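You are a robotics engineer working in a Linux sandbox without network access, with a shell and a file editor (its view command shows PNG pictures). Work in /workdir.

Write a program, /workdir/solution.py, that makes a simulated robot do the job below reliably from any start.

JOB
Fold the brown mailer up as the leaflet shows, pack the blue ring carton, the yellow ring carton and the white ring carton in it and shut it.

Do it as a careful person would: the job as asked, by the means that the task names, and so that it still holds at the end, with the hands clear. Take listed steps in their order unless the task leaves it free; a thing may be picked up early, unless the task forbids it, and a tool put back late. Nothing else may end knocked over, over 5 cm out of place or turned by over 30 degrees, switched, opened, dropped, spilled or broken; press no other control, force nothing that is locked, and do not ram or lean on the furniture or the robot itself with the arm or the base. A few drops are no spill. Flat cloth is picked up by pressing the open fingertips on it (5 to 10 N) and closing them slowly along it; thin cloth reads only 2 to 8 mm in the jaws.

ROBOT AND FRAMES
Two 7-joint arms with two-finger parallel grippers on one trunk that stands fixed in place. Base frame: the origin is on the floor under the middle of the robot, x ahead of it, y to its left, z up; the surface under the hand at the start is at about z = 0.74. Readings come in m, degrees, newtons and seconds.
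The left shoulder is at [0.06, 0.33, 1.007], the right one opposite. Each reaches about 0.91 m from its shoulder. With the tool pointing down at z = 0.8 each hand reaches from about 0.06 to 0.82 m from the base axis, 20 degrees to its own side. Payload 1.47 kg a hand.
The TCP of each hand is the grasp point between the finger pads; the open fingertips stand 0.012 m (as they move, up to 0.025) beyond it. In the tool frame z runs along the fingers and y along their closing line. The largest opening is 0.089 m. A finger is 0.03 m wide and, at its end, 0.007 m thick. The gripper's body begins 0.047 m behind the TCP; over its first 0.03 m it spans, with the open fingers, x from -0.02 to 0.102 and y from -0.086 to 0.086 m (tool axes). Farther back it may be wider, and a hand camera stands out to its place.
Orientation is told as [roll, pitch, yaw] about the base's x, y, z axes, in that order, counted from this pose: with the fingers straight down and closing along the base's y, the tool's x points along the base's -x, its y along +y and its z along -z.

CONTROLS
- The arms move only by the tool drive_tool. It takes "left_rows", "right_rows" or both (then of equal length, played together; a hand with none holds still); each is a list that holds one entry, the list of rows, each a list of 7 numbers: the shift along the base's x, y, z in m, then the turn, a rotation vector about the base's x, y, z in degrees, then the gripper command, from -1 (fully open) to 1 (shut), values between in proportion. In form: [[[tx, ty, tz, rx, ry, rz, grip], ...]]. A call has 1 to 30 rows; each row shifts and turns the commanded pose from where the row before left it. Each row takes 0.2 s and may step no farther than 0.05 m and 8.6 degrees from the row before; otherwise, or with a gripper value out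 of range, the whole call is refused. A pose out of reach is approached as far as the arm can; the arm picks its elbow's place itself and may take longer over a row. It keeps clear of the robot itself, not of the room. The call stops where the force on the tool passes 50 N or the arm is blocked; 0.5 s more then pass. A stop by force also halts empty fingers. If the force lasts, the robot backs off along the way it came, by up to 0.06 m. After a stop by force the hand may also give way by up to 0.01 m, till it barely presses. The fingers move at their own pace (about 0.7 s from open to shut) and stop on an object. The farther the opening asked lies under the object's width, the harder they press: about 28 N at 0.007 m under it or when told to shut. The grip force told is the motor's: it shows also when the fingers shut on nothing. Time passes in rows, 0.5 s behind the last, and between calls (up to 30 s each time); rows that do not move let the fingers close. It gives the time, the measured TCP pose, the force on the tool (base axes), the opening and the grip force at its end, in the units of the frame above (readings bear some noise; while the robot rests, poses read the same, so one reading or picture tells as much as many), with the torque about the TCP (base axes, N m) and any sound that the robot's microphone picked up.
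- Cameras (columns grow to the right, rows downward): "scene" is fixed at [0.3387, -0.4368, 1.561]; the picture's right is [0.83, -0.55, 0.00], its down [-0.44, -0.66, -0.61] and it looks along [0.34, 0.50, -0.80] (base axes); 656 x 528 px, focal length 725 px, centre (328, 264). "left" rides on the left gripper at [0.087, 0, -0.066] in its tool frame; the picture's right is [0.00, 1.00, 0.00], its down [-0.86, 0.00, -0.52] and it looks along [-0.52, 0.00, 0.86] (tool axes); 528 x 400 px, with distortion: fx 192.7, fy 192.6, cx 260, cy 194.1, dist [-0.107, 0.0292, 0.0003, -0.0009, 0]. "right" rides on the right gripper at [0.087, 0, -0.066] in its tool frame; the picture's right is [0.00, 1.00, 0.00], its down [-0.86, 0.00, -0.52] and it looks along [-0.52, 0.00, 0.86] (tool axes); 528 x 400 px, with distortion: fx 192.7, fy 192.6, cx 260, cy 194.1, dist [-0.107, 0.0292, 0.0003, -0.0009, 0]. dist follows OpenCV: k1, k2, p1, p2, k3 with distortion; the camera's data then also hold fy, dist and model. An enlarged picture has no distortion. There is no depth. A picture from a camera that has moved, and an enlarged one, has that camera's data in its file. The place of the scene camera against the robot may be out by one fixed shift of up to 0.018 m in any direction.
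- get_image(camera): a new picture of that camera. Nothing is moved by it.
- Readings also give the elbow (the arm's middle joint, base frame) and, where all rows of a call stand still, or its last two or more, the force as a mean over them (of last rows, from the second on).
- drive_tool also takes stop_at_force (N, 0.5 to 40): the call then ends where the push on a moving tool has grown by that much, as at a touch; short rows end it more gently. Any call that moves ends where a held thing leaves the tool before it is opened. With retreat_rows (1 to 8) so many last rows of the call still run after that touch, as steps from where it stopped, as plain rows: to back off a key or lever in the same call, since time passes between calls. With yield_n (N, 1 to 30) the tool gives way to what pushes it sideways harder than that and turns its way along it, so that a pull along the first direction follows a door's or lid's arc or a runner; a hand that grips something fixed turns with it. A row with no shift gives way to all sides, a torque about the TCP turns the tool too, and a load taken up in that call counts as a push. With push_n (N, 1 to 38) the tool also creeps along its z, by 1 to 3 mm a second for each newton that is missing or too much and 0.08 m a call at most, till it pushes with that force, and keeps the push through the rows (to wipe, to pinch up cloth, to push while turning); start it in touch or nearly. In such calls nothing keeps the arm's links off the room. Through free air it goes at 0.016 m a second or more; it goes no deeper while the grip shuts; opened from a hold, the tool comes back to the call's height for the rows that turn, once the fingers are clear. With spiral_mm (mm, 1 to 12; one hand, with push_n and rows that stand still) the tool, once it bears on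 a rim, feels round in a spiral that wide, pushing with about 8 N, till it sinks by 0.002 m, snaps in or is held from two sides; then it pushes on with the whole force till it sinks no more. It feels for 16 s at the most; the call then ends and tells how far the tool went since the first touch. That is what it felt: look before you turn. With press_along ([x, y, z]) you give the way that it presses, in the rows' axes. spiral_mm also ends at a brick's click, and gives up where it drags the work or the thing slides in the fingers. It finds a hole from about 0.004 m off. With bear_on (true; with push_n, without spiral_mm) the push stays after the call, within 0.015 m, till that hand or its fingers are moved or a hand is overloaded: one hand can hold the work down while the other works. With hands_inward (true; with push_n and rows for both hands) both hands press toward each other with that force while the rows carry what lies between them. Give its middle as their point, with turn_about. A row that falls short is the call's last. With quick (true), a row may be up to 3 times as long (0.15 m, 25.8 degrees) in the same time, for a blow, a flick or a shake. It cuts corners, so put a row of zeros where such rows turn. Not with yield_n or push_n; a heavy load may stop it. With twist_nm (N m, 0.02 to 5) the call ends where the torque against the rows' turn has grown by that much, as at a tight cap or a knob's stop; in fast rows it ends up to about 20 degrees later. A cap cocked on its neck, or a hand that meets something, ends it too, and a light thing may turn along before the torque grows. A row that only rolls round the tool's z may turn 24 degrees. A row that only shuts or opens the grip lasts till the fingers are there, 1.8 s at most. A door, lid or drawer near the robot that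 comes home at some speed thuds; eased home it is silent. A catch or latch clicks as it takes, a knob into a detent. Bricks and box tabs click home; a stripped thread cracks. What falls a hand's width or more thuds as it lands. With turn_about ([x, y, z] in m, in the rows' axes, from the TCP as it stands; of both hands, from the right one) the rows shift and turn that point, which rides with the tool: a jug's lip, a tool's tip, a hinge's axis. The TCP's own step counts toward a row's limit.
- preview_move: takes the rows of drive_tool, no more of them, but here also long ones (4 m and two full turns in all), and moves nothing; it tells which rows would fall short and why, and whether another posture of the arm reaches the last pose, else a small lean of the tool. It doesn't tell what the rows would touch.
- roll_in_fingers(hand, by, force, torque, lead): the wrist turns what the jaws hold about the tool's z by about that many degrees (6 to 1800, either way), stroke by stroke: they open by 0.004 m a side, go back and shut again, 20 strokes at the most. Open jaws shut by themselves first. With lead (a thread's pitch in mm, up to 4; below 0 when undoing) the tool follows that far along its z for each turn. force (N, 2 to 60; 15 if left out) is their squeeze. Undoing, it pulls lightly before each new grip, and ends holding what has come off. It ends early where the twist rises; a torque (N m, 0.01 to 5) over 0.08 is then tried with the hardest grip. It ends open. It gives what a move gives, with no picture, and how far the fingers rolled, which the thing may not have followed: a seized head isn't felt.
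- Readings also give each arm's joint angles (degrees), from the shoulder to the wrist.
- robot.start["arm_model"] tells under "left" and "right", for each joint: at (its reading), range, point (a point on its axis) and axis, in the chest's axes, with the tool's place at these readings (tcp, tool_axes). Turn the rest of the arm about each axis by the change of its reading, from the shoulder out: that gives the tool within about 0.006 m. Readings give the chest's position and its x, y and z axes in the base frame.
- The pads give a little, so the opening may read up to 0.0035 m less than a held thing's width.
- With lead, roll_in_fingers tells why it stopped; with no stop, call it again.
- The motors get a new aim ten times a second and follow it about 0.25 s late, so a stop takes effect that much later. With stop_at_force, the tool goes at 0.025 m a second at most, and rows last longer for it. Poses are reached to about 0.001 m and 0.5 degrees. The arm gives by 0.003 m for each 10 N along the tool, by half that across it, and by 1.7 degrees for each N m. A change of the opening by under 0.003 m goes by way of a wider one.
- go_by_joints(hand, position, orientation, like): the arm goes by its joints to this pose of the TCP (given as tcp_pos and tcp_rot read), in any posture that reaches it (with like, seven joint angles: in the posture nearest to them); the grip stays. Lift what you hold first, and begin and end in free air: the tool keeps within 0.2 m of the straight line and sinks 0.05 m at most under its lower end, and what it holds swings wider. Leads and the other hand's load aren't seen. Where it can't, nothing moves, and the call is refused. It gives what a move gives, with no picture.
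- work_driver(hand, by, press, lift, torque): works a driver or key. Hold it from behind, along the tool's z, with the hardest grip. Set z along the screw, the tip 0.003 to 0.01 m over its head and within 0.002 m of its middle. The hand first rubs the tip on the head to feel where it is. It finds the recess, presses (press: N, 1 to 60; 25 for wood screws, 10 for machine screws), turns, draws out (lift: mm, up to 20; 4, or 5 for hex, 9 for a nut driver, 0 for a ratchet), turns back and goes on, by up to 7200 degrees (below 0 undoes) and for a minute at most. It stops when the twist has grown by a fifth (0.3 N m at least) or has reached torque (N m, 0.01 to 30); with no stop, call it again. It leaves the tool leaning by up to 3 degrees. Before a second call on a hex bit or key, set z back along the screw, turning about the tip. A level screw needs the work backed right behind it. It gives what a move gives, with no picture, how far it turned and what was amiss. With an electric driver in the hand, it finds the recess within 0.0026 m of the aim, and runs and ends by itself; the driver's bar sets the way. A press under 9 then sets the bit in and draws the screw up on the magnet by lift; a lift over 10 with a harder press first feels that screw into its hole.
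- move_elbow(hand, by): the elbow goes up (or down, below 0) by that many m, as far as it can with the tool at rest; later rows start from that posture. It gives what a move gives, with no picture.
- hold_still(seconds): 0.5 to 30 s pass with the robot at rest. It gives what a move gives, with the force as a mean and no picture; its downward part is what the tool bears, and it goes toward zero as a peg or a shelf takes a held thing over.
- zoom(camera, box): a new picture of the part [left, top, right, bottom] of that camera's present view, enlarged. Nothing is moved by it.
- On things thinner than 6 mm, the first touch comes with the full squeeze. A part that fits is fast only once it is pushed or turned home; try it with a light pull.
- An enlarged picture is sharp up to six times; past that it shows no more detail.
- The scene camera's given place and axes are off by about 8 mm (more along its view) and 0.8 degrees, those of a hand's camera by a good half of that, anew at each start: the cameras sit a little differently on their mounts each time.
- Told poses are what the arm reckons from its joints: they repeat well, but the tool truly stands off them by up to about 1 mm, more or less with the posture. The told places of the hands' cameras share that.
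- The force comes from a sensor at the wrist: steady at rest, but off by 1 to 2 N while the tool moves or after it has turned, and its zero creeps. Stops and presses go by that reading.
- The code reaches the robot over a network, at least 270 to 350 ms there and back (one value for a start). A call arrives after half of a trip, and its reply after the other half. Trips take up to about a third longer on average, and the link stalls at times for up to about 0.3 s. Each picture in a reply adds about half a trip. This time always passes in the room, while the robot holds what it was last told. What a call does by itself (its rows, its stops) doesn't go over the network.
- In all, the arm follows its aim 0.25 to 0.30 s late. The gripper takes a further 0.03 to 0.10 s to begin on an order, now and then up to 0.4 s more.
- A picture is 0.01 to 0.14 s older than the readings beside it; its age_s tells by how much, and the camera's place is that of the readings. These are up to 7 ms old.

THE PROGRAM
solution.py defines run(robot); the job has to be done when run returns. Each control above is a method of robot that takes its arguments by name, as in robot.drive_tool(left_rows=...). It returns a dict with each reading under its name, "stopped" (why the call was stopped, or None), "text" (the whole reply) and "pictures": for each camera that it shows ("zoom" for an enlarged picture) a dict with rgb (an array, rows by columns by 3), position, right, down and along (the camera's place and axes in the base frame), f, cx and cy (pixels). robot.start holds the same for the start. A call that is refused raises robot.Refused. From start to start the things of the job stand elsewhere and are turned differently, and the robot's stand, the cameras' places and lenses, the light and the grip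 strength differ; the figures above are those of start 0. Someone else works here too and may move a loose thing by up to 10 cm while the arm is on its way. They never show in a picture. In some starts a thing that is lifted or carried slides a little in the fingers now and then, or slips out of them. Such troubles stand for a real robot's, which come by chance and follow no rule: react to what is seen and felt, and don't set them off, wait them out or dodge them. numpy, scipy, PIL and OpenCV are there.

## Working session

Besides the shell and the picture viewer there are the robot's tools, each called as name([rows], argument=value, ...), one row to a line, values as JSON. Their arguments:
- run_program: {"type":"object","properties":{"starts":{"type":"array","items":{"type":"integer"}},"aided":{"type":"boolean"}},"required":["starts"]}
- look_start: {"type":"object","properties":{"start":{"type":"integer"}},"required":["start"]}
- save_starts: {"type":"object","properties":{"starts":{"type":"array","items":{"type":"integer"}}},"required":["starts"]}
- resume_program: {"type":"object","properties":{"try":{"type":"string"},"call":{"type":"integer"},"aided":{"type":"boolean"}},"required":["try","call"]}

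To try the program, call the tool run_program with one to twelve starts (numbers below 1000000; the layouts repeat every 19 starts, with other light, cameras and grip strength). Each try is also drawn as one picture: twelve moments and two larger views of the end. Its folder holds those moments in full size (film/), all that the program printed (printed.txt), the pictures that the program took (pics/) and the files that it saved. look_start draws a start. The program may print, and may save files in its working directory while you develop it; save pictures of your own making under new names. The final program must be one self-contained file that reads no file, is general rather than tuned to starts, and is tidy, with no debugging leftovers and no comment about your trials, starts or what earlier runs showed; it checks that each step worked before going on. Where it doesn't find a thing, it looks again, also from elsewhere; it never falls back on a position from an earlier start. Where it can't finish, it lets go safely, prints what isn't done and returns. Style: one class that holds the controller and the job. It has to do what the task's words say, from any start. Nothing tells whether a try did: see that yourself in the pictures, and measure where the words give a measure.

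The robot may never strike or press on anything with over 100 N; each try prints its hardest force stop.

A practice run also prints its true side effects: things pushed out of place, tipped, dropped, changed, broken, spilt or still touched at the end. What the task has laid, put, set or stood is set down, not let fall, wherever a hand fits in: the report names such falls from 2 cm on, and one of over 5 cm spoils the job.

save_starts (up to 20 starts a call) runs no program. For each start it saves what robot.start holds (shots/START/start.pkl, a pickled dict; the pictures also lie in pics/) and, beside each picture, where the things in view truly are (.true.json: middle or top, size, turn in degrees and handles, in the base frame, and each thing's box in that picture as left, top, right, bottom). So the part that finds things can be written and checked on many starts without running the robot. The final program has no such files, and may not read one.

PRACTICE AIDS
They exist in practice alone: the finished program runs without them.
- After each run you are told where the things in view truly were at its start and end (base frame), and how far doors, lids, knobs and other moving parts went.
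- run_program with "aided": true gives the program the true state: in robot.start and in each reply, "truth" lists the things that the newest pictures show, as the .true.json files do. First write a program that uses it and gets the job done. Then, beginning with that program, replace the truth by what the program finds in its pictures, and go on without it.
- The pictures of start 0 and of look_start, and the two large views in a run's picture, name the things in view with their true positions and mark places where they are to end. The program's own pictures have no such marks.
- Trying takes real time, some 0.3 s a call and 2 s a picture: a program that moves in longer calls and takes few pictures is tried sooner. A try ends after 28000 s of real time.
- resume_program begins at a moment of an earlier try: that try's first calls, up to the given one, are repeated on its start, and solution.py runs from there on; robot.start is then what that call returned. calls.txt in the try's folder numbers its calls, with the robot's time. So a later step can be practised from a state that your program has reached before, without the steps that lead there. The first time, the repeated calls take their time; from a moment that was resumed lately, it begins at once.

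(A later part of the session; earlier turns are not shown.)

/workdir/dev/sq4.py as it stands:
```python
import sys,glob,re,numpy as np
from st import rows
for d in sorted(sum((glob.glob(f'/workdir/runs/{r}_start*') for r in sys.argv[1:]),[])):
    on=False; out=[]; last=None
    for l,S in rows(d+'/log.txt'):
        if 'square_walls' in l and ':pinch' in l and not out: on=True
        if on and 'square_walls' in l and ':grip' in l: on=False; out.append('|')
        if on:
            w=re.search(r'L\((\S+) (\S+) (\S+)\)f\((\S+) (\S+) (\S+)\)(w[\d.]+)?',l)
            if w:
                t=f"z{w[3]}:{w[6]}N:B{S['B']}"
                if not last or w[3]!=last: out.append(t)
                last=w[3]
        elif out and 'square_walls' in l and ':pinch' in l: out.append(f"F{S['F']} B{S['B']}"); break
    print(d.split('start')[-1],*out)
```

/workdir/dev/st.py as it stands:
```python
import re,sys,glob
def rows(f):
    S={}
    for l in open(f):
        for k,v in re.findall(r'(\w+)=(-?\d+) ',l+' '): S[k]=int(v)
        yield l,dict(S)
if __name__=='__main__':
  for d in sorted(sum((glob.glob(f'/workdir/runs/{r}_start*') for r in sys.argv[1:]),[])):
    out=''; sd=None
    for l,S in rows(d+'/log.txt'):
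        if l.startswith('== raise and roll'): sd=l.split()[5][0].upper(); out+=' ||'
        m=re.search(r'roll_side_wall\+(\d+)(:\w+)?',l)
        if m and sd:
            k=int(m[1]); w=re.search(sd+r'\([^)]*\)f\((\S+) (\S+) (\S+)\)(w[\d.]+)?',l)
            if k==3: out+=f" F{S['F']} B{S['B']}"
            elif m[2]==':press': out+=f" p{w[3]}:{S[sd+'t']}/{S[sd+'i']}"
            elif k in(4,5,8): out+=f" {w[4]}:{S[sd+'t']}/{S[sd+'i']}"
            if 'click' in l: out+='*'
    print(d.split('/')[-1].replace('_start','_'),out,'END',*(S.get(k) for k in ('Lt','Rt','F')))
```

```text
truly, parts that move: brown mailer right lid wing turns from 90 (shut) to 0 (open) degrees: 0 at the start, 0 to 169.8 on the way, 88.9 at the end; brown mailer right back ear turns from 90 (shut) to 0 (open) degrees: 0 at the start, -24.7 to 155 on the way, 89.5 at the end; brown mailer right inner wall turns from 90 (shut) to 0 (open) degrees: -0 at the start, -0 to 108.6 on the way, 89.7 at the end; brown mailer right wall top turns from 90 (shut) to 0 (open) degrees: -0 at the start, -0 to 96.2 on the way, 89.5 at the end; brown mailer right outer wall turns from 90 (shut) to 0 (open) degrees: -0 at the start, -0 to 90.4 on the way, 89.5 at the end; brown mailer lid turns from 90 (shut) to 0 (open) degrees: -0 at the start, -35.8 to 91 on the way, 91 at the end; brown mailer tuck flap turns from 90 (shut) to 0 (open) degrees: -0 at the start, -0 to 110.5 on the way, 88.6 at the end; brown mailer back wall turns from 90 (shut) to 0 (open) degrees: -0 at the start, -0.1 to 145.9 on the way, 91.4 at the end
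The mailer is packed and shut.

start 131: the program ran to its end; ended at 1081 s after 491 calls; force stops 0; side effects: none; picture: runs/055_start131/film.png
truly, at the start (base frame, m): brown mailer middle [0.52, -0.053, 0.742], turned -88.0 degrees; blue ring carton middle [0.551, 0.239, 0.754], turned 35.0 degrees; brown mailer inside top [0.524, -0.053, 0.743], turned -88.0 degrees; yellow ring carton middle [0.675, 0.116, 0.754], turned 172.0 degrees; white ring carton middle [0.726, -0.304, 0.754], turned 83.0 degrees; brown mailer left inner wall middle [0.513, 0.131, 0.742], turned to 0.0 degrees (shut 90.0, open 0.0); brown mailer left front ear middle [0.432, 0.061, 0.742], turned to 0.0 degrees (shut 90.0, open 0.0); brown mailer left wall top middle [0.514, 0.101, 0.742], turned to 0.0 degrees (shut 90.0, open 0.0); brown mailer left outer wall middle [0.515, 0.07, 0.742], turned to 0.0 degrees (shut 90.0, open 0.0); brown mailer right front ear middle [0.441, -0.174, 0.741], turned to 0.0 degrees (shut 90.0, open 0.0); brown mailer right wall top middle [0.526, -0.208, 0.742], turned to 0.0 degrees (shut 90.0, open 0.0); brown mailer right inner wall middle [0.527, -0.238, 0.742], turned to 0.0 degrees (shut 90.0, open 0.0); brown mailer right outer wall middle [0.524, -0.177, 0.742], turned to 0.0 degrees (shut 90.0, open 0.0); brown mailer left back ear middle [0.599, 0.067, 0.742], turned to 0.0 degrees (shut 90.0, open 0.0); brown mailer front wall middle [0.435, -0.057, 0.741], turned to 0.0 degrees (shut 90.0, open 0.0); brown mailer right back ear middle [0.608, -0.168, 0.742], turned to 0.0 degrees (shut 90.0, open 0.0)
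truly, at the end (base frame, m): brown mailer right wall top middle [0.476, -0.085, 0.797], turned to 89.1 degrees (shut 90.0, open 0.0); brown mailer left wall top middle [0.479, 0.1, 0.797], turned to 88.1 degrees (shut 90.0, open 0.0); brown mailer right outer wall middle [0.476, -0.088, 0.769], turned to 89.5 degrees (shut 90.0, open 0.0); brown mailer left outer wall middle [0.48, 0.104, 0.769], turned to 89.5 degrees (shut 90.0, open 0.0); brown mailer right lid wing middle [0.476, -0.077, 0.774], turned to 88.9 degrees (shut 90.0, open 0.0); brown mailer right inner wall middle [0.476, -0.081, 0.77], turned to 90.2 degrees (shut 90.0, open 0.0); brown mailer left lid wing middle [0.479, 0.093, 0.774], turned to 89.0 degrees (shut 90.0, open 0.0); brown mailer left inner wall middle [0.479, 0.097, 0.77], turned to 91.1 degrees (shut 90.0, open 0.0); brown mailer lid middle [0.478, 0.008, 0.794], turned to 91.0 degrees (shut 90.0, open 0.0); brown mailer front wall middle [0.42, 0.009, 0.769], turned to 89.0 degrees (shut 90.0, open 0.0); brown mailer tuck flap middle [0.423, 0.009, 0.768], turned to 88.6 degrees (shut 90.0, open 0.0); brown mailer back wall middle [0.535, 0.007, 0.769], turned to 91.4 degrees (shut 90.0, open 0.0); steel flask middle [0.615, 0.405, 0.807], turned -90.0 degrees; sprue base middle [0.615, 0.59, 0.793], turned -90.0 degrees
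truly, parts that move: brown mailer left inner wall turns from 90 (shut) to 0 (open) degrees: 0 at the start, 0 to 108.8 on the way, 91.1 at the end; brown mailer left front ear turns from 90 (shut) to 0 (open) degrees: 0 at the start, -4.9 to 159.9 on the way, 89.5 at the end; brown mailer left wall top turns from 90 (shut) to 0 (open) degrees: 0 at the start, 0 to 92.1 on the way, 88.1 at the end; brown mailer left outer wall turns from 90 (shut) to 0 (open) degrees: 0 at the start, 0 to 90.4 on the way, 89.5 at the end; brown mailer right front ear turns from 90 (shut) to 0 (open) degrees: 0 at the start, -4.9 to 163.9 on the way, 89.5 at the end; brown mailer right wall top turns from 90 (shut) to 0 (open) degrees: 0 at the start, 0 to 98.8 on the way, 89.1 at the end; brown mailer right inner wall turns from 90 (shut) to 0 (open) degrees: 0 at the start, 0 to 108.4 on the way, 90.2 at the end; brown mailer right outer wall turns from 90 (shut) to 0 (open) degrees: 0 at the start, 0 to 90.4 on the way, 89.5 at the end
Could not clear the yellow carton out of the way: stopped in row 8 (left hand): the held thing left the tool; the commanded pose is now the measured one
Could not pack the yellow carton: stopped in row 25 (left hand): the held thing left the tool; the commanded pose is now the measured one
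Could not pack the yellow carton: the fingers don't hold the carton by its sides
The mailer is packed and shut.

start 133: the program ran to its end; ended at 971 s after 450 calls; force stops 0; side effects: none; picture: runs/055_start133/film.png
truly, at the start (base frame, m): brown mailer middle [0.505, -0.01, 0.741], turned -65.0 degrees; blue ring carton middle [0.482, 0.283, 0.754], turned 174.0 degrees; brown mailer inside top [0.509, -0.008, 0.743], turned -65.0 degrees; yellow ring carton middle [0.588, 0.339, 0.754], turned 168.0 degrees; white ring carton middle [0.727, -0.226, 0.754], turned -135.0 degrees; brown mailer right front ear middle [0.479, -0.152, 0.741], turned to -0.0 degrees (shut 90.0, open 0.0); brown mailer left inner wall middle [0.427, 0.158, 0.741], turned to 0.0 degrees (shut 90.0, open 0.0); brown mailer front wall middle [0.429, -0.045, 0.741], turned to 0.0 degrees (shut 90.0, open 0.0); brown mailer right outer wall middle [0.558, -0.122, 0.741], turned to -0.0 degrees (shut 90.0, open 0.0); brown mailer left wall top middle [0.44, 0.13, 0.741], turned to 0.0 degrees (shut 90.0, open 0.0); brown mailer right wall top middle [0.571, -0.15, 0.741], turned to 0.0 degrees (shut 90.0, open 0.0); brown mailer right inner wall middle [0.583, -0.177, 0.741], turned to 0.0 degrees (shut 90.0, open 0.0); brown mailer left outer wall middle [0.453, 0.102, 0.741], turned to -0.0 degrees (shut 90.0, open 0.0); brown mailer left back ear middle [0.532, 0.132, 0.741], turned to 0.0 degrees (shut 90.0, open 0.0); brown mailer left front ear middle [0.38, 0.062, 0.741], turned to -0.0 degrees (shut 90.0, open 0.0); brown mailer right back ear middle [0.631, -0.081, 0.741], turned to 0.0 degrees (shut 90.0, open 0.0)
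truly, at the end (base frame, m): brown mailer right wall top middle [0.451, -0.097, 0.797], turned to 88.7 degrees (shut 90.0, open 0.0); brown mailer left wall top middle [0.466, 0.088, 0.797], turned to 88.7 degrees (shut 90.0, open 0.0); brown mailer right outer wall middle [0.451, -0.1, 0.769], turned to 89.5 degrees (shut 90.0, open 0.0); brown mailer right lid wing middle [0.452, -0.088, 0.774], turned to 90.4 degrees (shut 90.0, open 0.0); brown mailer right inner wall middle [0.452, -0.093, 0.77], turned to 90.5 degrees (shut 90.0, open 0.0); brown mailer left outer wall middle [0.466, 0.091, 0.769], turned to 89.5 degrees (shut 90.0, open 0.0); brown mailer left lid wing middle [0.465, 0.08, 0.774], turned to 88.9 degrees (shut 90.0, open 0.0); brown mailer left inner wall middle [0.466, 0.084, 0.77], turned to 90.5 degrees (shut 90.0, open 0.0); brown mailer lid middle [0.459, -0.004, 0.794], turned to 91.0 degrees (shut 90.0, open 0.0); brown mailer front wall middle [0.401, 0.0, 0.769], turned to 89.0 degrees (shut 90.0, open 0.0); brown mailer tuck flap middle [0.404, 0.0, 0.768], turned to 88.6 degrees (shut 90.0, open 0.0); brown mailer back wall middle [0.515, -0.009, 0.769], turned to 91.4 degrees (shut 90.0, open 0.0); steel flask middle [0.615, 0.505, 0.807], turned -90.0 degrees
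truly, parts that move: brown mailer right front ear turns from 90 (shut) to 0 (open) degrees: -0 at the start, -5.3 to 161.4 on the way, 89.5 at the end; brown mailer left inner wall turns from 90 (shut) to 0 (open) degrees: 0 at the start, 0 to 107 on the way, 90.5 at the end; brown mailer front wall turns from 90 (shut) to 0 (open) degrees: 0 at the start, -2.9 to 137.8 on the way, 89 at the end; brown mailer right outer wall turns from 90 (shut) to 0 (open) degrees: -0 at the start, -0 to 90.4 on the way, 89.5 at the end; brown mailer left wall top turns from 90 (shut) to 0 (open) degrees: 0 at the start, 0 to 91.5 on the way, 88.7 at the end; brown mailer right wall top turns from 90 (shut) to 0 (open) degrees: 0 at the start, 0 to 95.1 on the way, 88.7 at the end; brown mailer right inner wall turns from 90 (shut) to 0 (open) degrees: 0 at the start, 0 to 106.3 on the way, 90.5 at the end; brown mailer left outer wall turns from 90 (shut) to 0 (open) degrees: -0 at the start, -0 to 90.4 on the way, 89.5 at the end
Could not clear the yellow carton out of the way: stopped in row 15 (left hand): the held thing left the tool; the commanded pose is now the measured one
The mailer is packed and shut.

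start 135: the program ran to its end; ended at 866 s after 394 calls; force stops 0; side effects: none; picture: runs/055_start135/film.png
truly, at the start (base frame, m): brown mailer middle [0.593, -0.113, 0.741], turned -127.0 degrees; blue ring carton middle [0.501, 0.346, 0.754], turned 47.0 degrees; brown mailer inside top [0.597, -0.115, 0.743], turned -127.0 degrees; yellow ring carton middle [0.633, 0.158, 0.754], turned 147.0 degrees; white ring carton middle [0.475, -0.361, 0.754], turned -4.0 degrees; brown mailer right outer wall middle [0.52, -0.212, 0.741], turned to -0.0 degrees (shut 90.0, open 0.0); brown mailer right wall top middle [0.501, -0.237, 0.741], turned to 0.0 degrees (shut 90.0, open 0.0); brown mailer right back ear middle [0.59, -0.257, 0.741], turned to 0.0 degrees (shut 90.0, open 0.0); brown mailer right inner wall middle [0.483, -0.261, 0.741], turned to 0.0 degrees (shut 90.0, open 0.0); brown mailer right front ear middle [0.456, -0.157, 0.741], turned to -0.0 degrees (shut 90.0, open 0.0); brown mailer back wall middle [0.662, -0.164, 0.741], turned to -0.0 degrees (shut 90.0, open 0.0); brown mailer right lid wing middle [0.667, -0.298, 0.741], turned to 0.0 degrees (shut 90.0, open 0.0); brown mailer front wall middle [0.525, -0.062, 0.741], turned to 0.0 degrees (shut 90.0, open 0.0); brown mailer lid middle [0.728, -0.213, 0.741], turned to -0.0 degrees (shut 90.0, open 0.0); brown mailer left front ear middle [0.596, 0.032, 0.741], turned to -0.0 degrees (shut 90.0, open 0.0); brown mailer left back ear middle [0.731, -0.068, 0.741], turned to 0.0 degrees (shut 90.0, open 0.0)
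truly, at the end (base frame, m): brown mailer right wall top middle [0.481, -0.101, 0.797], turned to 88.6 degrees (shut 90.0, open 0.0); brown mailer left wall top middle [0.485, 0.085, 0.797], turned to 88.5 degrees (shut 90.0, open 0.0); brown mailer right outer wall middle [0.481, -0.104, 0.769], turned to 89.5 degrees (shut 90.0, open 0.0); brown mailer right lid wing middle [0.481, -0.093, 0.774], turned to 88.9 degrees (shut 90.0, open 0.0); brown mailer right inner wall middle [0.481, -0.097, 0.77], turned to 90.7 degrees (shut 90.0, open 0.0); brown mailer left outer wall middle [0.485, 0.088, 0.769], turned to 89.5 degrees (shut 90.0, open 0.0); brown mailer left lid wing middle [0.484, 0.077, 0.774], turned to 88.9 degrees (shut 90.0, open 0.0); brown mailer left inner wall middle [0.485, 0.081, 0.77], turned to 90.7 degrees (shut 90.0, open 0.0); brown mailer lid middle [0.483, -0.008, 0.794], turned to 91.0 degrees (shut 90.0, open 0.0); brown mailer front wall middle [0.425, -0.007, 0.769], turned to 89.0 degrees (shut 90.0, open 0.0); brown mailer tuck flap middle [0.428, -0.007, 0.768], turned to 88.6 degrees (shut 90.0, open 0.0); brown mailer back wall middle [0.54, -0.009, 0.769], turned to 91.4 degrees (shut 90.0, open 0.0); steel flask middle [0.615, 0.455, 0.807], turned -90.0 degrees
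truly, parts that move: brown mailer right outer wall turns from 90 (shut) to 0 (open) degrees: -0 at the start, -0 to 90.4 on the way, 89.5 at the end; brown mailer right wall top turns from 90 (shut) to 0 (open) degrees: 0 at the start, 0 to 92.3 on the way, 88.6 at the end; brown mailer right back ear turns from 90 (shut) to 0 (open) degrees: 0 at the start, -25.6 to 155.2 on the way, 89.5 at the end; brown mailer right inner wall turns from 90 (shut) to 0 (open) degrees: 0 at the start, 0 to 107.3 on the way, 90.7 at the end; brown mailer right front ear turns from 90 (shut) to 0 (open) degrees: -0 at the start, -5.2 to 161.6 on the way, 89.5 at the end; brown mailer back wall turns from 90 (shut) to 0 (open) degrees: -0 at the start, -0.3 to 146.3 on the way, 91.4 at the end; brown mailer right lid wing turns from 90 (shut) to 0 (open) degrees: 0 at the start, 0 to 172 on the way, 88.9 at the end; brown mailer front wall turns from 90 (shut) to 0 (open) degrees: 0 at the start, -3 to 137.6 on the way, 89 at the end
The mailer is packed and shut.

start 136: the program ran to its end; ended at 939 s after 417 calls; force stops 0; side effects: none; picture: runs/055_start136/film.png
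truly, at the start (base frame, m): brown mailer middle [0.552, 0.073, 0.741], turned -110.0 degrees; blue ring carton middle [0.597, 0.442, 0.754], turned -86.0 degrees; brown mailer inside top [0.555, 0.072, 0.743], turned -110.0 degrees; yellow ring carton middle [0.537, 0.354, 0.754], turned -85.0 degrees; white ring carton middle [0.59, -0.293, 0.754], turned 19.0 degrees; brown mailer right inner wall middle [0.488, -0.1, 0.741], turned to 0.0 degrees (shut 90.0, open 0.0); brown mailer right wall top middle [0.498, -0.072, 0.741], turned to 0.0 degrees (shut 90.0, open 0.0); brown mailer left front ear middle [0.514, 0.213, 0.741], turned to -0.0 degrees (shut 90.0, open 0.0); brown mailer right outer wall middle [0.509, -0.043, 0.741], turned to -0.0 degrees (shut 90.0, open 0.0); brown mailer right front ear middle [0.432, -0.008, 0.741], turned to -0.0 degrees (shut 90.0, open 0.0); brown mailer left inner wall middle [0.615, 0.246, 0.741], turned to 0.0 degrees (shut 90.0, open 0.0); brown mailer right back ear middle [0.589, -0.066, 0.741], turned to 0.0 degrees (shut 90.0, open 0.0); brown mailer left wall top middle [0.605, 0.218, 0.741], turned to 0.0 degrees (shut 90.0, open 0.0); brown mailer left outer wall middle [0.594, 0.189, 0.741], turned to -0.0 degrees (shut 90.0, open 0.0); brown mailer front wall middle [0.472, 0.103, 0.741], turned to 0.0 degrees (shut 90.0, open 0.0); steel flask middle [0.665, 0.555, 0.807], turned -90.0 degrees
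truly, at the end (base frame, m): brown mailer right wall top middle [0.499, -0.095, 0.797], turned to 89.0 degrees (shut 90.0, open 0.0); brown mailer left wall top middle [0.508, 0.09, 0.797], turned to 89.2 degrees (shut 90.0, open 0.0); brown mailer right outer wall middle [0.499, -0.099, 0.769], turned to 89.5 degrees (shut 90.0, open 0.0); brown mailer right lid wing middle [0.5, -0.088, 0.774], turned to 88.9 degrees (shut 90.0, open 0.0); brown mailer right inner wall middle [0.5, -0.092, 0.77], turned to 90.3 degrees (shut 90.0, open 0.0); brown mailer left outer wall middle [0.508, 0.093, 0.769], turned to 89.5 degrees (shut 90.0, open 0.0); brown mailer left lid wing middle [0.508, 0.082, 0.774], turned to 89.1 degrees (shut 90.0, open 0.0); brown mailer left inner wall middle [0.508, 0.086, 0.77], turned to 90.1 degrees (shut 90.0, open 0.0); brown mailer lid middle [0.504, -0.003, 0.794], turned to 91.0 degrees (shut 90.0, open 0.0); brown mailer front wall middle [0.446, 0.0, 0.769], turned to 89.0 degrees (shut 90.0, open 0.0); brown mailer tuck flap middle [0.449, 0.0, 0.768], turned to 88.6 degrees (shut 90.0, open 0.0); brown mailer back wall middle [0.561, -0.006, 0.769], turned to 91.4 degrees (shut 90.0, open 0.0); steel flask middle [0.665, 0.555, 0.807], turned -90.0 degrees
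truly, parts that move: brown mailer right inner wall turns from 90 (shut) to 0 (open) degrees: 0 at the start, 0 to 107.8 on the way, 90.3 at the end; brown mailer right wall top turns from 90 (shut) to 0 (open) degrees: 0 at the start, 0 to 99 on the way, 89 at the end; brown mailer left front ear turns from 90 (shut) to 0 (open) degrees: -0 at the start, -4.5 to 163.9 on the way, 89.5 at the end; brown mailer right outer wall turns from 90 (shut) to 0 (open) degrees: -0 at the start, -0 to 90.4 on the way, 89.5 at the end; brown mailer right front ear turns from 90 (shut) to 0 (open) degrees: -0 at the start, -4.5 to 163.6 on the way, 89.5 at the end; brown mailer left inner wall turns from 90 (shut) to 0 (open) degrees: 0 at the start, 0 to 107.1 on the way, 90.1 at the end; brown mailer right back ear turns from 90 (shut) to 0 (open) degrees: 0 at the start, -22.6 to 156.1 on the way, 89.5 at the end; brown mailer left wall top turns from 90 (shut) to 0 (open) degrees: 0 at the start, 0 to 92.3 on the way, 89.2 at the end
The mailer is packed and shut.

start 137: the program ran to its end; ended at 951 s after 434 calls; force stops 0; side effects: none; picture: runs/055_start137/film.png
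truly, at the start (base frame, m): brown mailer middle [0.602, -0.201, 0.741], turned 16.0 degrees; blue ring carton middle [0.499, 0.282, 0.754], turned 166.0 degrees; brown mailer inside top [0.601, -0.197, 0.743], turned 16.0 degrees; yellow ring carton middle [0.707, 0.187, 0.754], turned 62.0 degrees; white ring carton middle [0.514, -0.432, 0.754], turned 150.0 degrees; brown mailer tuck flap middle [0.532, 0.037, 0.741], turned to -0.0 degrees (shut 90.0, open 0.0); steel flask middle [0.615, 0.405, 0.807], turned -90.0 degrees; brown mailer left inner wall middle [0.425, -0.253, 0.741], turned to 0.0 degrees (shut 90.0, open 0.0); brown mailer left wall top middle [0.454, -0.245, 0.741], turned to 0.0 degrees (shut 90.0, open 0.0); brown mailer left outer wall middle [0.483, -0.236, 0.741], turned to -0.0 degrees (shut 90.0, open 0.0); brown mailer left front ear middle [0.513, -0.315, 0.741], turned to -0.0 degrees (shut 90.0, open 0.0); brown mailer lid middle [0.554, -0.039, 0.741], turned to -0.0 degrees (shut 90.0, open 0.0); brown mailer right lid wing middle [0.654, -0.009, 0.741], turned to 0.0 degrees (shut 90.0, open 0.0); brown mailer left back ear middle [0.465, -0.154, 0.741], turned to 0.0 degrees (shut 90.0, open 0.0); brown mailer left lid wing middle [0.454, -0.068, 0.741], turned to 0.0 degrees (shut 90.0, open 0.0); brown mailer front wall middle [0.626, -0.282, 0.741], turned to 0.0 degrees (shut 90.0, open 0.0)
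truly, at the end (base frame, m): brown mailer right wall top middle [0.482, -0.102, 0.797], turned to 88.4 degrees (shut 90.0, open 0.0); brown mailer left wall top middle [0.482, 0.084, 0.797], turned to 88.7 degrees (shut 90.0, open 0.0); brown mailer right outer wall middle [0.482, -0.105, 0.769], turned to 89.5 degrees (shut 90.0, open 0.0); brown mailer right lid wing middle [0.482, -0.094, 0.774], turned to 88.9 degrees (shut 90.0, open 0.0); brown mailer right inner wall middle [0.482, -0.098, 0.77], turned to 90.9 degrees (shut 90.0, open 0.0); brown mailer left outer wall middle [0.482, 0.087, 0.769], turned to 89.5 degrees (shut 90.0, open 0.0); brown mailer left lid wing middle [0.481, 0.076, 0.774], turned to 88.9 degrees (shut 90.0, open 0.0); brown mailer left inner wall middle [0.482, 0.08, 0.77], turned to 90.5 degrees (shut 90.0, open 0.0); brown mailer lid middle [0.482, -0.009, 0.794], turned to 91.0 degrees (shut 90.0, open 0.0); brown mailer front wall middle [0.424, -0.009, 0.769], turned to 89.0 degrees (shut 90.0, open 0.0); brown mailer tuck flap middle [0.427, -0.009, 0.768], turned to 88.6 degrees (shut 90.0, open 0.0); brown mailer back wall middle [0.538, -0.009, 0.769], turned to 91.4 degrees (shut 90.0, open 0.0); steel flask middle [0.615, 0.405, 0.807], turned -90.0 degrees
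truly, parts that move: brown mailer tuck flap turns from 90 (shut) to 0 (open) degrees: -0 at the start, -0.8 to 109.2 on the way, 88.6 at the end; brown mailer left inner wall turns from 90 (shut) to 0 (open) degrees: 0 at the start, 0 to 107.5 on the way, 90.5 at the end; brown mailer left wall top turns from 90 (shut) to 0 (open) degrees: 0 at the start, 0 to 91.8 on the way, 88.7 at the end; brown mailer left outer wall turns from 90 (shut) to 0 (open) degrees: -0 at the start, -0 to 90.4 on the way, 89.5 at the end; brown mailer left front ear turns from 90 (shut) to 0 (open) degrees: -0 at the start, -3.6 to 163.3 on the way, 89.5 at the end; brown mailer lid turns from 90 (shut) to 0 (open) degrees: -0 at the start, -36.3 to 91 on the way, 91 at the end; brown mailer right lid wing turns from 90 (shut) to 0 (open) degrees: 0 at the start, 0 to 165.9 on the way, 88.9 at the end; brown mailer left back ear turns from 90 (shut) to 0 (open) degrees: 0 at the start, -10.2 to 157.8 on the way, 89.5 at the end
Could not clear the yellow carton out of the way: stopped in row 8 (left hand): the held thing left the tool; the commanded pose is now the measured one
The mailer is packed and shut.

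start 138: the program ran to its end; ended at 931 s after 422 calls; force stops 0; side effects: none; picture: runs/055_start138/film.png
truly, at the start (base frame, m): brown mailer middle [0.55, 0.038, 0.741], turned -90.0 degrees; blue ring carton middle [0.608, 0.415, 0.754], turned -159.0 degrees; brown mailer inside top [0.554, 0.038, 0.743], turned -90.0 degrees; yellow ring carton middle [0.652, 0.273, 0.754], turned 158.0 degrees; white ring carton middle [0.548, -0.255, 0.754], turned -45.0 degrees; brown mailer right front ear middle [0.465, -0.079, 0.741], turned to -0.0 degrees (shut 90.0, open 0.0); brown mailer right wall top middle [0.549, -0.116, 0.741], turned to 0.0 degrees (shut 90.0, open 0.0); brown mailer right inner wall middle [0.549, -0.146, 0.741], turned to 0.0 degrees (shut 90.0, open 0.0); brown mailer right outer wall middle [0.549, -0.085, 0.741], turned to -0.0 degrees (shut 90.0, open 0.0); brown mailer left inner wall middle [0.551, 0.223, 0.741], turned to 0.0 degrees (shut 90.0, open 0.0); brown mailer left front ear middle [0.467, 0.157, 0.741], turned to -0.0 degrees (shut 90.0, open 0.0); brown mailer front wall middle [0.465, 0.039, 0.741], turned to 0.0 degrees (shut 90.0, open 0.0); brown mailer left wall top middle [0.551, 0.193, 0.741], turned to 0.0 degrees (shut 90.0, open 0.0); brown mailer left outer wall middle [0.551, 0.162, 0.741], turned to -0.0 degrees (shut 90.0, open 0.0); brown mailer right back ear middle [0.633, -0.08, 0.741], turned to 0.0 degrees (shut 90.0, open 0.0); brown mailer back wall middle [0.635, 0.038, 0.741], turned to -0.0 degrees (shut 90.0, open 0.0)
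truly, at the end (base frame, m): brown mailer right wall top middle [0.455, -0.093, 0.797], turned to 88.7 degrees (shut 90.0, open 0.0); brown mailer left wall top middle [0.457, 0.092, 0.797], turned to 88.6 degrees (shut 90.0, open 0.0); brown mailer right outer wall middle [0.455, -0.097, 0.769], turned to 89.5 degrees (shut 90.0, open 0.0); brown mailer right lid wing middle [0.455, -0.085, 0.774], turned to 89.0 degrees (shut 90.0, open 0.0); brown mailer right inner wall middle [0.455, -0.089, 0.77], turned to 90.6 degrees (shut 90.0, open 0.0); brown mailer left outer wall middle [0.457, 0.095, 0.769], turned to 89.5 degrees (shut 90.0, open 0.0); brown mailer left lid wing middle [0.457, 0.084, 0.774], turned to 89.4 degrees (shut 90.0, open 0.0); brown mailer left inner wall middle [0.457, 0.088, 0.77], turned to 90.6 degrees (shut 90.0, open 0.0); brown mailer lid middle [0.456, -0.001, 0.794], turned to 91.0 degrees (shut 90.0, open 0.0); brown mailer front wall middle [0.398, 0.0, 0.769], turned to 89.0 degrees (shut 90.0, open 0.0); brown mailer tuck flap middle [0.401, 0.0, 0.768], turned to 88.6 degrees (shut 90.0, open 0.0); brown mailer back wall middle [0.513, -0.001, 0.769], turned to 91.4 degrees (shut 90.0, open 0.0); steel flask middle [0.615, 0.555, 0.807], turned -90.0 degrees
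truly, parts that move: brown mailer right front ear turns from 90 (shut) to 0 (open) degrees: -0 at the start, -5.4 to 166.2 on the way, 89.5 at the end; brown mailer right wall top turns from 90 (shut) to 0 (open) degrees: 0 at the start, 0 to 94.1 on the way, 88.7 at the end; brown mailer right inner wall turns from 90 (shut) to 0 (open) degrees: 0 at the start, 0 to 107 on the way, 90.6 at the end; brown mailer right outer wall turns from 90 (shut) to 0 (open) degrees: -0 at the start, -0 to 90.5 on the way, 89.5 at the end; brown mailer left inner wall turns from 90 (shut) to 0 (open) degrees: 0 at the start, 0 to 108.5 on the way, 90.6 at the end; brown mailer left front ear turns from 90 (shut) to 0 (open) degrees: -0 at the start, -5.4 to 158.9 on the way, 89.5 at the end; brown mailer front wall turns from 90 (shut) to 0 (open) degrees: 0 at the start, -2.8 to 137.8 on the way, 89 at the end; brown mailer left wall top turns from 90 (shut) to 0 (open) degrees: 0 at the start, 0 to 91.9 on the way, 88.6 at the end
The mailer is packed and shut.

start 139: the program ran to its end; ended at 1046 s after 472 calls; force stops 0; side effects: none; picture: runs/055_start139/film.png
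truly, at the start (base frame, m): brown mailer middle [0.59, 0.048, 0.741], turned 55.0 degrees; blue ring carton middle [0.7, 0.361, 0.754], turned -113.0 degrees; brown mailer inside top [0.586, 0.05, 0.743], turned 55.0 degrees; yellow ring carton middle [0.53, 0.318, 0.754], turned 27.0 degrees; white ring carton middle [0.583, -0.233, 0.754], turned -174.0 degrees; brown mailer left inner wall middle [0.485, -0.104, 0.741], turned to 0.0 degrees (shut 90.0, open 0.0); brown mailer left wall top middle [0.502, -0.079, 0.741], turned to 0.0 degrees (shut 90.0, open 0.0); brown mailer left outer wall middle [0.52, -0.054, 0.741], turned to -0.0 degrees (shut 90.0, open 0.0); brown mailer left back ear middle [0.454, -0.002, 0.741], turned to 0.0 degrees (shut 90.0, open 0.0); brown mailer left front ear middle [0.592, -0.097, 0.741], turned to -0.0 degrees (shut 90.0, open 0.0); brown mailer left lid wing middle [0.391, 0.058, 0.741], turned to 0.0 degrees (shut 90.0, open 0.0); brown mailer back wall middle [0.52, 0.096, 0.741], turned to -0.0 degrees (shut 90.0, open 0.0); brown mailer tuck flap middle [0.385, 0.189, 0.741], turned to -0.0 degrees (shut 90.0, open 0.0); brown mailer lid middle [0.451, 0.143, 0.741], turned to -0.0 degrees (shut 90.0, open 0.0); brown mailer front wall middle [0.659, 0.0, 0.741], turned to 0.0 degrees (shut 90.0, open 0.0); brown mailer right lid wing middle [0.509, 0.23, 0.741], turned to 0.0 degrees (shut 90.0, open 0.0)
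truly, at the end (base frame, m): brown mailer right wall top middle [0.502, -0.091, 0.797], turned to 89.3 degrees (shut 90.0, open 0.0); brown mailer left wall top middle [0.511, 0.094, 0.797], turned to 88.8 degrees (shut 90.0, open 0.0); brown mailer right outer wall middle [0.502, -0.095, 0.769], turned to 89.5 degrees (shut 90.0, open 0.0); brown mailer right lid wing middle [0.502, -0.083, 0.774], turned to 89.1 degrees (shut 90.0, open 0.0); brown mailer right inner wall middle [0.502, -0.088, 0.77], turned to 89.9 degrees (shut 90.0, open 0.0); brown mailer left outer wall middle [0.511, 0.097, 0.769], turned to 89.5 degrees (shut 90.0, open 0.0); brown mailer left lid wing middle [0.51, 0.086, 0.774], turned to 89.2 degrees (shut 90.0, open 0.0); brown mailer left inner wall middle [0.511, 0.09, 0.77], turned to 90.5 degrees (shut 90.0, open 0.0); brown mailer lid middle [0.507, 0.001, 0.794], turned to 91.0 degrees (shut 90.0, open 0.0); brown mailer front wall middle [0.448, 0.004, 0.769], turned to 89.0 degrees (shut 90.0, open 0.0); brown mailer tuck flap middle [0.451, 0.004, 0.768], turned to 88.6 degrees (shut 90.0, open 0.0); brown mailer back wall middle [0.563, -0.002, 0.769], turned to 91.4 degrees (shut 90.0, open 0.0); steel flask middle [0.665, 0.508, 0.807], turned -89.0 degrees
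truly, parts that move: brown mailer left inner wall turns from 90 (shut) to 0 (open) degrees: 0 at the start, 0 to 108.9 on the way, 90.5 at the end; brown mailer left wall top turns from 90 (shut) to 0 (open) degrees: 0 at the start, 0 to 92.2 on the way, 88.8 at the end; brown mailer left outer wall turns from 90 (shut) to 0 (open) degrees: -0 at the start, -0 to 90.5 on the way, 89.5 at the end; brown mailer left back ear turns from 90 (shut) to 0 (open) degrees: 0 at the start, -19.3 to 155.8 on the way, 89.5 at the end; brown mailer left front ear turns from 90 (shut) to 0 (open) degrees: -0 at the start, -3.6 to 166.1 on the way, 89.5 at the end; brown mailer left lid wing turns from 90 (shut) to 0 (open) degrees: 0 at the start, 0 to 171.1 on the way, 89.2 at the end; brown mailer back wall turns from 90 (shut) to 0 (open) degrees: -0 at the start, -0.1 to 143.9 on the way, 91.4 at the end; brown mailer tuck flap turns from 90 (shut) to 0 (open) degrees: -0 at the start, -1.1 to 110.2 on the way, 88.6 at the end
Could not clear the blue carton out of the way: something is in the way of the hand
The mailer is packed and shut.

start 140: the program ran to its end; ended at 965 s after 431 calls; force stops 0; side effects: none; picture: runs/055_start140/film.png
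truly, at the start (base frame, m): brown mailer middle [0.565, 0.218, 0.741], turned -121.0 degrees; blue ring carton middle [0.553, 0.499, 0.754], turned -3.0 degrees; brown mailer inside top [0.569, 0.215, 0.743], turned -121.0 degrees; yellow ring carton middle [0.759, 0.317, 0.754], turned 150.0 degrees; white ring carton middle [0.695, -0.135, 0.754], turned 137.0 degrees; brown mailer right inner wall middle [0.47, 0.059, 0.741], turned to 0.0 degrees (shut 90.0, open 0.0); brown mailer left front ear middle [0.555, 0.362, 0.741], turned to -0.0 degrees (shut 90.0, open 0.0); brown mailer right wall top middle [0.486, 0.085, 0.741], turned to 0.0 degrees (shut 90.0, open 0.0); brown mailer front wall middle [0.493, 0.261, 0.741], turned to 0.0 degrees (shut 90.0, open 0.0); brown mailer right outer wall middle [0.502, 0.112, 0.741], turned to -0.0 degrees (shut 90.0, open 0.0); steel flask middle [0.665, 0.605, 0.807], turned -90.0 degrees; brown mailer right front ear middle [0.433, 0.16, 0.741], turned to -0.0 degrees (shut 90.0, open 0.0); brown mailer right back ear middle [0.576, 0.074, 0.741], turned to 0.0 degrees (shut 90.0, open 0.0); brown mailer left outer wall middle [0.629, 0.323, 0.741], turned to -0.0 degrees (shut 90.0, open 0.0); brown mailer left wall top middle [0.645, 0.35, 0.741], turned to 0.0 degrees (shut 90.0, open 0.0); brown mailer left inner wall middle [0.661, 0.376, 0.741], turned to 0.0 degrees (shut 90.0, open 0.0)
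truly, at the end (base frame, m): brown mailer right wall top middle [0.507, -0.095, 0.797], turned to 87.8 degrees (shut 90.0, open 0.0); brown mailer left wall top middle [0.513, 0.09, 0.797], turned to 88.6 degrees (shut 90.0, open 0.0); brown mailer right outer wall middle [0.507, -0.098, 0.769], turned to 89.5 degrees (shut 90.0, open 0.0); brown mailer right lid wing middle [0.507, -0.087, 0.774], turned to 91.1 degrees (shut 90.0, open 0.0); brown mailer right inner wall middle [0.507, -0.091, 0.77], turned to 91.5 degrees (shut 90.0, open 0.0); brown mailer left outer wall middle [0.513, 0.094, 0.769], turned to 89.5 degrees (shut 90.0, open 0.0); brown mailer left lid wing middle [0.512, 0.082, 0.774], turned to 88.9 degrees (shut 90.0, open 0.0); brown mailer left inner wall middle [0.513, 0.086, 0.77], turned to 90.7 degrees (shut 90.0, open 0.0); brown mailer lid middle [0.51, -0.002, 0.794], turned to 91.0 degrees (shut 90.0, open 0.0); brown mailer front wall middle [0.452, -0.001, 0.769], turned to 89.0 degrees (shut 90.0, open 0.0); brown mailer tuck flap middle [0.455, -0.001, 0.768], turned to 88.6 degrees (shut 90.0, open 0.0); brown mailer back wall middle [0.567, -0.004, 0.769], turned to 91.4 degrees (shut 90.0, open 0.0)
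truly, parts that move: brown mailer right inner wall turns from 90 (shut) to 0 (open) degrees: 0 at the start, 0 to 109.2 on the way, 91.5 at the end; brown mailer left front ear turns from 90 (shut) to 0 (open) degrees: -0 at the start, -4.4 to 162.3 on the way, 89.5 at the end; brown mailer right wall top turns from 90 (shut) to 0 (open) degrees: 0 at the start, 0 to 93.6 on the way, 87.8 at the end; brown mailer front wall turns from 90 (shut) to 0 (open) degrees: 0 at the start, -2.9 to 137.2 on the way, 89 at the end; brown mailer right outer wall turns from 90 (shut) to 0 (open) degrees: -0 at the start, -0 to 90.4 on the way, 89.5 at the end; brown mailer right front ear turns from 90 (shut) to 0 (open) degrees: -0 at the start, -4.3 to 163.7 on the way, 89.5 at the end; brown mailer right back ear turns from 90 (shut) to 0 (open) degrees: 0 at the start, -19.8 to 154 on the way, 89.5 at the end; brown mailer left outer wall turns from 90 (shut) to 0 (open) degrees: -0 at the start, -0 to 90.4 on the way, 89.5 at the end
The mailer is packed and shut.

start 142: the program ran to its end; ended at 972 s after 434 calls; force stops 0; side effects: none; picture: runs/055_start142/film.png
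truly, at the start (base frame, m): brown mailer middle [0.613, -0.125, 0.741], turned 131.0 degrees; blue ring carton middle [0.454, 0.315, 0.754], turned -16.0 degrees; brown mailer inside top [0.61, -0.128, 0.743], turned 131.0 degrees; yellow ring carton middle [0.6, 0.251, 0.754], turned -44.0 degrees; white ring carton middle [0.595, -0.439, 0.754], turned 4.0 degrees; brown mailer lid middle [0.486, -0.236, 0.741], turned to -0.0 degrees (shut 90.0, open 0.0); brown mailer back wall middle [0.549, -0.181, 0.741], turned to -0.0 degrees (shut 90.0, open 0.0); brown mailer left lid wing middle [0.553, -0.316, 0.741], turned to 0.0 degrees (shut 90.0, open 0.0); brown mailer tuck flap middle [0.426, -0.288, 0.741], turned to -0.0 degrees (shut 90.0, open 0.0); brown mailer left back ear middle [0.627, -0.269, 0.741], turned to 0.0 degrees (shut 90.0, open 0.0); brown mailer right lid wing middle [0.417, -0.157, 0.741], turned to 0.0 degrees (shut 90.0, open 0.0); brown mailer right back ear middle [0.473, -0.091, 0.741], turned to 0.0 degrees (shut 90.0, open 0.0); brown mailer left outer wall middle [0.694, -0.219, 0.741], turned to -0.0 degrees (shut 90.0, open 0.0); brown mailer left wall top middle [0.714, -0.242, 0.741], turned to 0.0 degrees (shut 90.0, open 0.0); brown mailer right outer wall middle [0.533, -0.032, 0.741], turned to -0.0 degrees (shut 90.0, open 0.0); brown mailer left inner wall middle [0.734, -0.265, 0.741], turned to 0.0 degrees (shut 90.0, open 0.0)
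truly, at the end (base frame, m): brown mailer inside top [0.482, 0.008, 0.743], turned -88.0 degrees; brown mailer right wall top middle [0.481, -0.085, 0.797], turned to 87.8 degrees (shut 90.0, open 0.0); brown mailer left wall top middle [0.474, 0.1, 0.797], turned to 88.2 degrees (shut 90.0, open 0.0); brown mailer right outer wall middle [0.481, -0.088, 0.769], turned to 89.5 degrees (shut 90.0, open 0.0); brown mailer left outer wall middle [0.474, 0.104, 0.769], turned to 89.5 degrees (shut 90.0, open 0.0); brown mailer right lid wing middle [0.481, -0.077, 0.774], turned to 88.9 degrees (shut 90.0, open 0.0); brown mailer right inner wall middle [0.481, -0.081, 0.77], turned to 91.5 degrees (shut 90.0, open 0.0); brown mailer left lid wing middle [0.474, 0.092, 0.774], turned to 89.3 degrees (shut 90.0, open 0.0); brown mailer left inner wall middle [0.474, 0.096, 0.77], turned to 91.1 degrees (shut 90.0, open 0.0); brown mailer lid middle [0.478, 0.008, 0.794], turned to 91.0 degrees (shut 90.0, open 0.0); brown mailer front wall middle [0.42, 0.006, 0.769], turned to 89.0 degrees (shut 90.0, open 0.0); brown mailer tuck flap middle [0.423, 0.006, 0.768], turned to 88.6 degrees (shut 90.0, open 0.0); brown mailer back wall middle [0.534, 0.01, 0.769], turned to 91.4 degrees (shut 90.0, open 0.0); steel flask middle [0.615, 0.405, 0.807], turned -90.0 degrees; sprue base middle [0.615, 0.59, 0.793], turned -90.0 degrees
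truly, parts that move: brown mailer lid turns from 90 (shut) to 0 (open) degrees: -0 at the start, -37.7 to 91 on the way, 91 at the end; brown mailer back wall turns from 90 (shut) to 0 (open) degrees: -0 at the start, -0.2 to 147.4 on the way, 91.4 at the end; brown mailer left lid wing turns from 90 (shut) to 0 (open) degrees: 0 at the start, 0 to 172 on the way, 89.3 at the end; brown mailer tuck flap turns from 90 (shut) to 0 (open) degrees: -0 at the start, -0.2 to 111.3 on the way, 88.6 at the end; brown mailer left back ear turns from 90 (shut) to 0 (open) degrees: 0 at the start, -11.3 to 156.9 on the way, 89.5 at the end; brown mailer right lid wing turns from 90 (shut) to 0 (open) degrees: 0 at the start, 0 to 172 on the way, 88.9 at the end; brown mailer right back ear turns from 90 (shut) to 0 (open) degrees: 0 at the start, -28.1 to 156.9 on the way, 89.5 at the end; brown mailer left outer wall turns from 90 (shut) to 0 (open) degrees: -0 at the start, -0 to 90.4 on the way, 89.5 at the end
The mailer is packed and shut.
```

```bash
cd /workdir/dev; cp -r p old/p_055; for d in ../runs/055_start*; do echo -n "${d##*start}: "; grep -A2 "check_back_wall" $d/log.txt | grep "fold ('back" | sed "s/.*) //" | tr '\n' ';'; done; echo; python sq4.py 055; echo; grep -B8 -A1 "TROUBLE something" ../runs/055_start139/log.txt | cut -c1-170; echo; grep -B11 -A16 "TROUBLE the fingers" ../runs/055_start131/log.txt | grep -v "let_go\|travel" | cut -c1-170
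```

```text
125: 89 true 90.1;128: 88 true 88.1;131: 88 true 88.2;133: 87 true 86.4;134: 89 true 90.0;88 true 89.7;135: 89 true 89.5;136: 88 true 88.1;137: 86 true 85.3;138: 90 true 89.6;139: 89 true 88.6;140: 91 true 89.3;142: 88 true 88.7;
125 z30:0N:B69 z11:5N:B90 z7:9N:B92 z6:12N:B92 | F88 B90
128 z31:3N:B67 z18:18N:B77 z8:16N:B88 z5:16N:B91 | F89 B88
131 z30:0N:B67 z10:5N:B87 z7:7N:B90 z6:8N:B90 | F87 B88
133 z31:0N:B68 z21:26N:B73 z15:28N:B78 z10:28N:B85 z6:28N:B89 | F89 B87
134 z31:0N:B70 z10:3N:B92 z7:6N:B92 z6:9N:B92 | F72 B90
135 z30:0N:B68 z12:7N:B87 z6:7N:B92 | F88 B90
136 z31:0N:B68 z21:26N:B76 z16:28N:B81 z12:28N:B86 z6:27N:B92 | F89 B89
137 z31:0N:B68 z20:23N:B72 z14:25N:B80 z7:26N:B87 z5:24N:B89 | F88 B86
138 z30:0N:B65 z11:6N:B88 z7:8N:B92 z6:10N:B92 | F88 B90
139 z31:0N:B67 z20:22N:B75 z13:22N:B83 z6:22N:B91 | F90 B89
140 z31:2N:B67 z10:4N:B91 z7:6N:B92 z6:10N:B92 | F87 B90
142 z30:0N:B67 z18:20N:B78 z9:20N:B87 z6:20N:B91 | F89 B89

  carton white (583 -231 -84) (38, 60, 28) 0.73 err(0.2 1.8 -0.2)
== clear the blue carton out of the way 12
13 approach+4:travel t35 L(162 147 155)f(0 0 0) M(0 0 1)-0/0 
15 approach+4:travel t40 L(319 100 155)f(0 0 1) 
16 approach+4:travel t44 L(319 100 102)f(0 0 0) 
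  carton blue (700 361 -22) (38, 60, 28) 0.80 err(-0.2 -0.3 0.5)
18 pick+2:travel t46 L(318 99 102)f(0 0 0)w63.8 
19 pick+3 t49 L(317 98 74)f(0 0 0)w63.8  <in row 9 (left hand): the force on the tool changed by as much as was asked; the c>
TROUBLE something is in the way of the hand
21 <lambda>+0:let_go t50 L(317 99 75)f(0 0 0)w63.8 R(-136 -21 176)f(0 0 0) 

  carton yellow (475 161 1) (38, 60, 28) 0.74 err(-0.1 2.9 -0.2)
  carton yellow (475 158 2) (38, 60, 28) 0.86 err(0.3 -0.1 0.7)
322 pick+3 t718 L(-154 -8 13)f(0 0 0)w64.1 y(561 176 754 181 0) 
323 pick+7:grip t719 L(-153 -8 13)f(0 0 0)w30.1 
324 pick+10:grip t721 L(-154 -9 12)f(0 0 0)w64.1 
TROUBLE the fingers don't hold the carton by its sides
329 take_stock+2:inspect t727 L(-200 -25 156)f(0 0 0)w64.1 R(204 -36 155)f(0 0 0)w30.1 
  fit (475.9 4.4 1.6) q0.97 err(-0.1 0.4 -0.4)
  carton yellow (562 175 -1) (38, 60, 28) 0.87 err(0.8 -0.7 -1.8)
  carton yellow (560 175 1) (38, 60, 28) 0.85 err(-1.0 -1.2 -0.2)
342 pick+3 t754 L(-180 89 12)f(0 0 0)w86.0 
343 pick+7:grip t756 L(-180 88 12)f(0 0 -1)w59.9 y(560 178 757 181 0) 
```

```bash
cd /workdir/runs && awk '/== raise and roll the left/,/TROUBLE/' 055_start134/log.txt | awk '/square_walls/,0' | grep -v "let_go" | cut -c1-170
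```

```text
198 square_walls+3:travel t448 L(-98 6 120)f(0 0 0)w29.9 M(2 0 1)-1/0 Lo=33 
199 square_walls+3:travel t452 L(-97 6 30)f(0 0 0)w29.9 
200 square_walls+4 t454 L(-92 6 30)f(0 0 0)w3.1 M(2 1 1)-1/0 Lfe=88 Lbe=88 
201 square_walls+5:pinch t460 L(-92 6 31)f(1 0 0)w3.1 M(2 1 1)0/0 
202 square_walls+6:shift t462 L(-92 2 10)f(1 -3 3)w3.7 M(2 2 1)-1/0 B=92 
203 hold_height+6:shift t464 L(-92 4 7)f(0 -2 6)w3.7 Lo=30 
204 hold_height+6:shift t465 L(-92 4 7)f(0 -2 7)w3.7 
205 hold_height+6:shift t467 L(-92 4 6)f(0 -2 9)w3.7 Lo=26 
206 square_walls+8:grip t468 L(-91 4 6)f(0 -2 8)w3.7 R(54 -58 21)f(0 0 0)w29.9 
207 square_walls+9:travel t470 R(11 -2 70)f(0 0 0)w8.2 M(2 2 2)-1/0 F=74 Lo=24 
208 square_walls+9:travel t473 R(12 -2 6)f(0 0 0)w8.2 M(2 3 2)-1/0 
209 square_walls+10:press t476 R(10 0 4)f(3 -3 27)w6.8 M(2 3 1)-1/0 
210 square_walls+10:press t478 R(10 0 4)f(0 -2 25)w6.5 
211 square_walls+13 t479 L(-91 4 7)f(1 1 0)w3.7 R(10 0 4)f(0 -2 25)w6.5 F=72 B=90 
215 check_back_wall+2:travel t488 R(202 -28 154)f(0 0 0)w29.9 
  fit (460.6 1.1 -0.7) q0.95 err(0.6 0.1 -0.7)
  fold ('back', 0) 89 true 90.0
217 square_walls+17:travel t490 R(203 -28 154)f(0 0 0)w29.9 
219 square_walls+17:travel t499 R(97 2 80)f(0 -1 0)w29.9 M(1 4 2)0/0 
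220 square_walls+17:travel t503 R(97 2 18)f(0 0 0)w29.9 M(1 4 1)0/0 
221 square_walls+18 t505 R(92 2 18)f(0 0 0)w9.9 M(1 4 2)0/0 Rfe=88 Rbe=88 
222 square_walls+19:press t507 R(92 2 2)f(2 -2 17)w10.5 
223 square_walls+19:press t509 R(92 2 2)f(2 -2 21)w9.9 
224 square_walls+20:pinch t510 R(93 3 2)f(2 -1 20)w3.1 M(0 4 2)0/0 Rfe=91 Rbe=91 
225 make_first_side_wall+7:grip t512 L(-91 4 7)f(0 0 0)w9.9 R(93 3 2)f(2 -1 20)w3.1 M(0 4 1)0/0 Lfe=86 Lbe=86 
226 make_first_side_wall+8:travel t514 L(-130 -3 111)f(0 0 0)w59.5 R(93 3 2)f(2 -1 20)w3.1 M(0 4 2)0/0 
  fold ('front', 0) 75 true 72.6
TROUBLE the front wall sprang back
```

```bash
cd /workdir/dev && ./fin.sh && wc /workdir/solution.py && awk 'length>135{print FILENAME": "FNR": "length}' p/head.py p/job.py p/move.py p/see.py p/carry.py p/fold.py p/lid.py | tr '\n' ' '; python - <<'E'
import ast,re
src=open('/workdir/solution.py').read(); t=ast.parse(src)
names=[n.name for n in ast.walk(t) if isinstance(n,ast.FunctionDef)]+[x.id for n in t.body if isinstance(n,ast.Assign) for x in n.targets]
print('\nunused:',[n for n in names if len(re.findall(r'\b'+n+r'\b',src))<2])
print('nodoc:',[n.name for n in ast.walk(t) if isinstance(n,ast.FunctionDef) and not ast.get_docstring(n) and n.end_lineno-n.lineno>1])
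print(re.findall(r'.*(?:open\(|truth|pickle|#).*',src))
E
```

```text
 1251  7811 66384 /workdir/solution.py
p/head.py: 28: 136 p/head.py: 224: 141 p/head.py: 255: 139 p/carry.py: 7: 143 p/carry.py: 21: 140 
unused: ['run', '__init__']
nodoc: ['grey_pixels', 'sample', 'silhouette', 'row_between', 'bearing', '__init__', 'steps', 'work', 'let_go_safely', 'measured', 'pinch', 'view_of', 'find_carton', 'pick', 'in_the_way', 'clear_away', 'seated', 'cage_fits', 'behind_lid', 'on_back_wall', 'under_front_wall', 'on_front_wall', 'hold_front_wall', 'fold_ears', 'hold_side_wall', 'under_side_wall', 'over_side_wall', 'astride_side_wall', 'latch_side_wall', 'make_first_side_wall', 'make_second_side_wall', 'astride_flap', 'bend_flap', 'astride_wing', 'under_flap', 'shut_lid', 'misfits', 'agreement']
['    # ---- Moving ----', "    # ---- Poses in the mailer's axes, mirrored for work on its left side ----", '    # ---- Seeing ----', '    # ---- Cartons ----', '    # ---- Sliding the blank ----', '    # ---- Back and front walls ----', '    # ---- Ears ----', '    # ---- Side walls ----', '    # ---- Lid ----']
```

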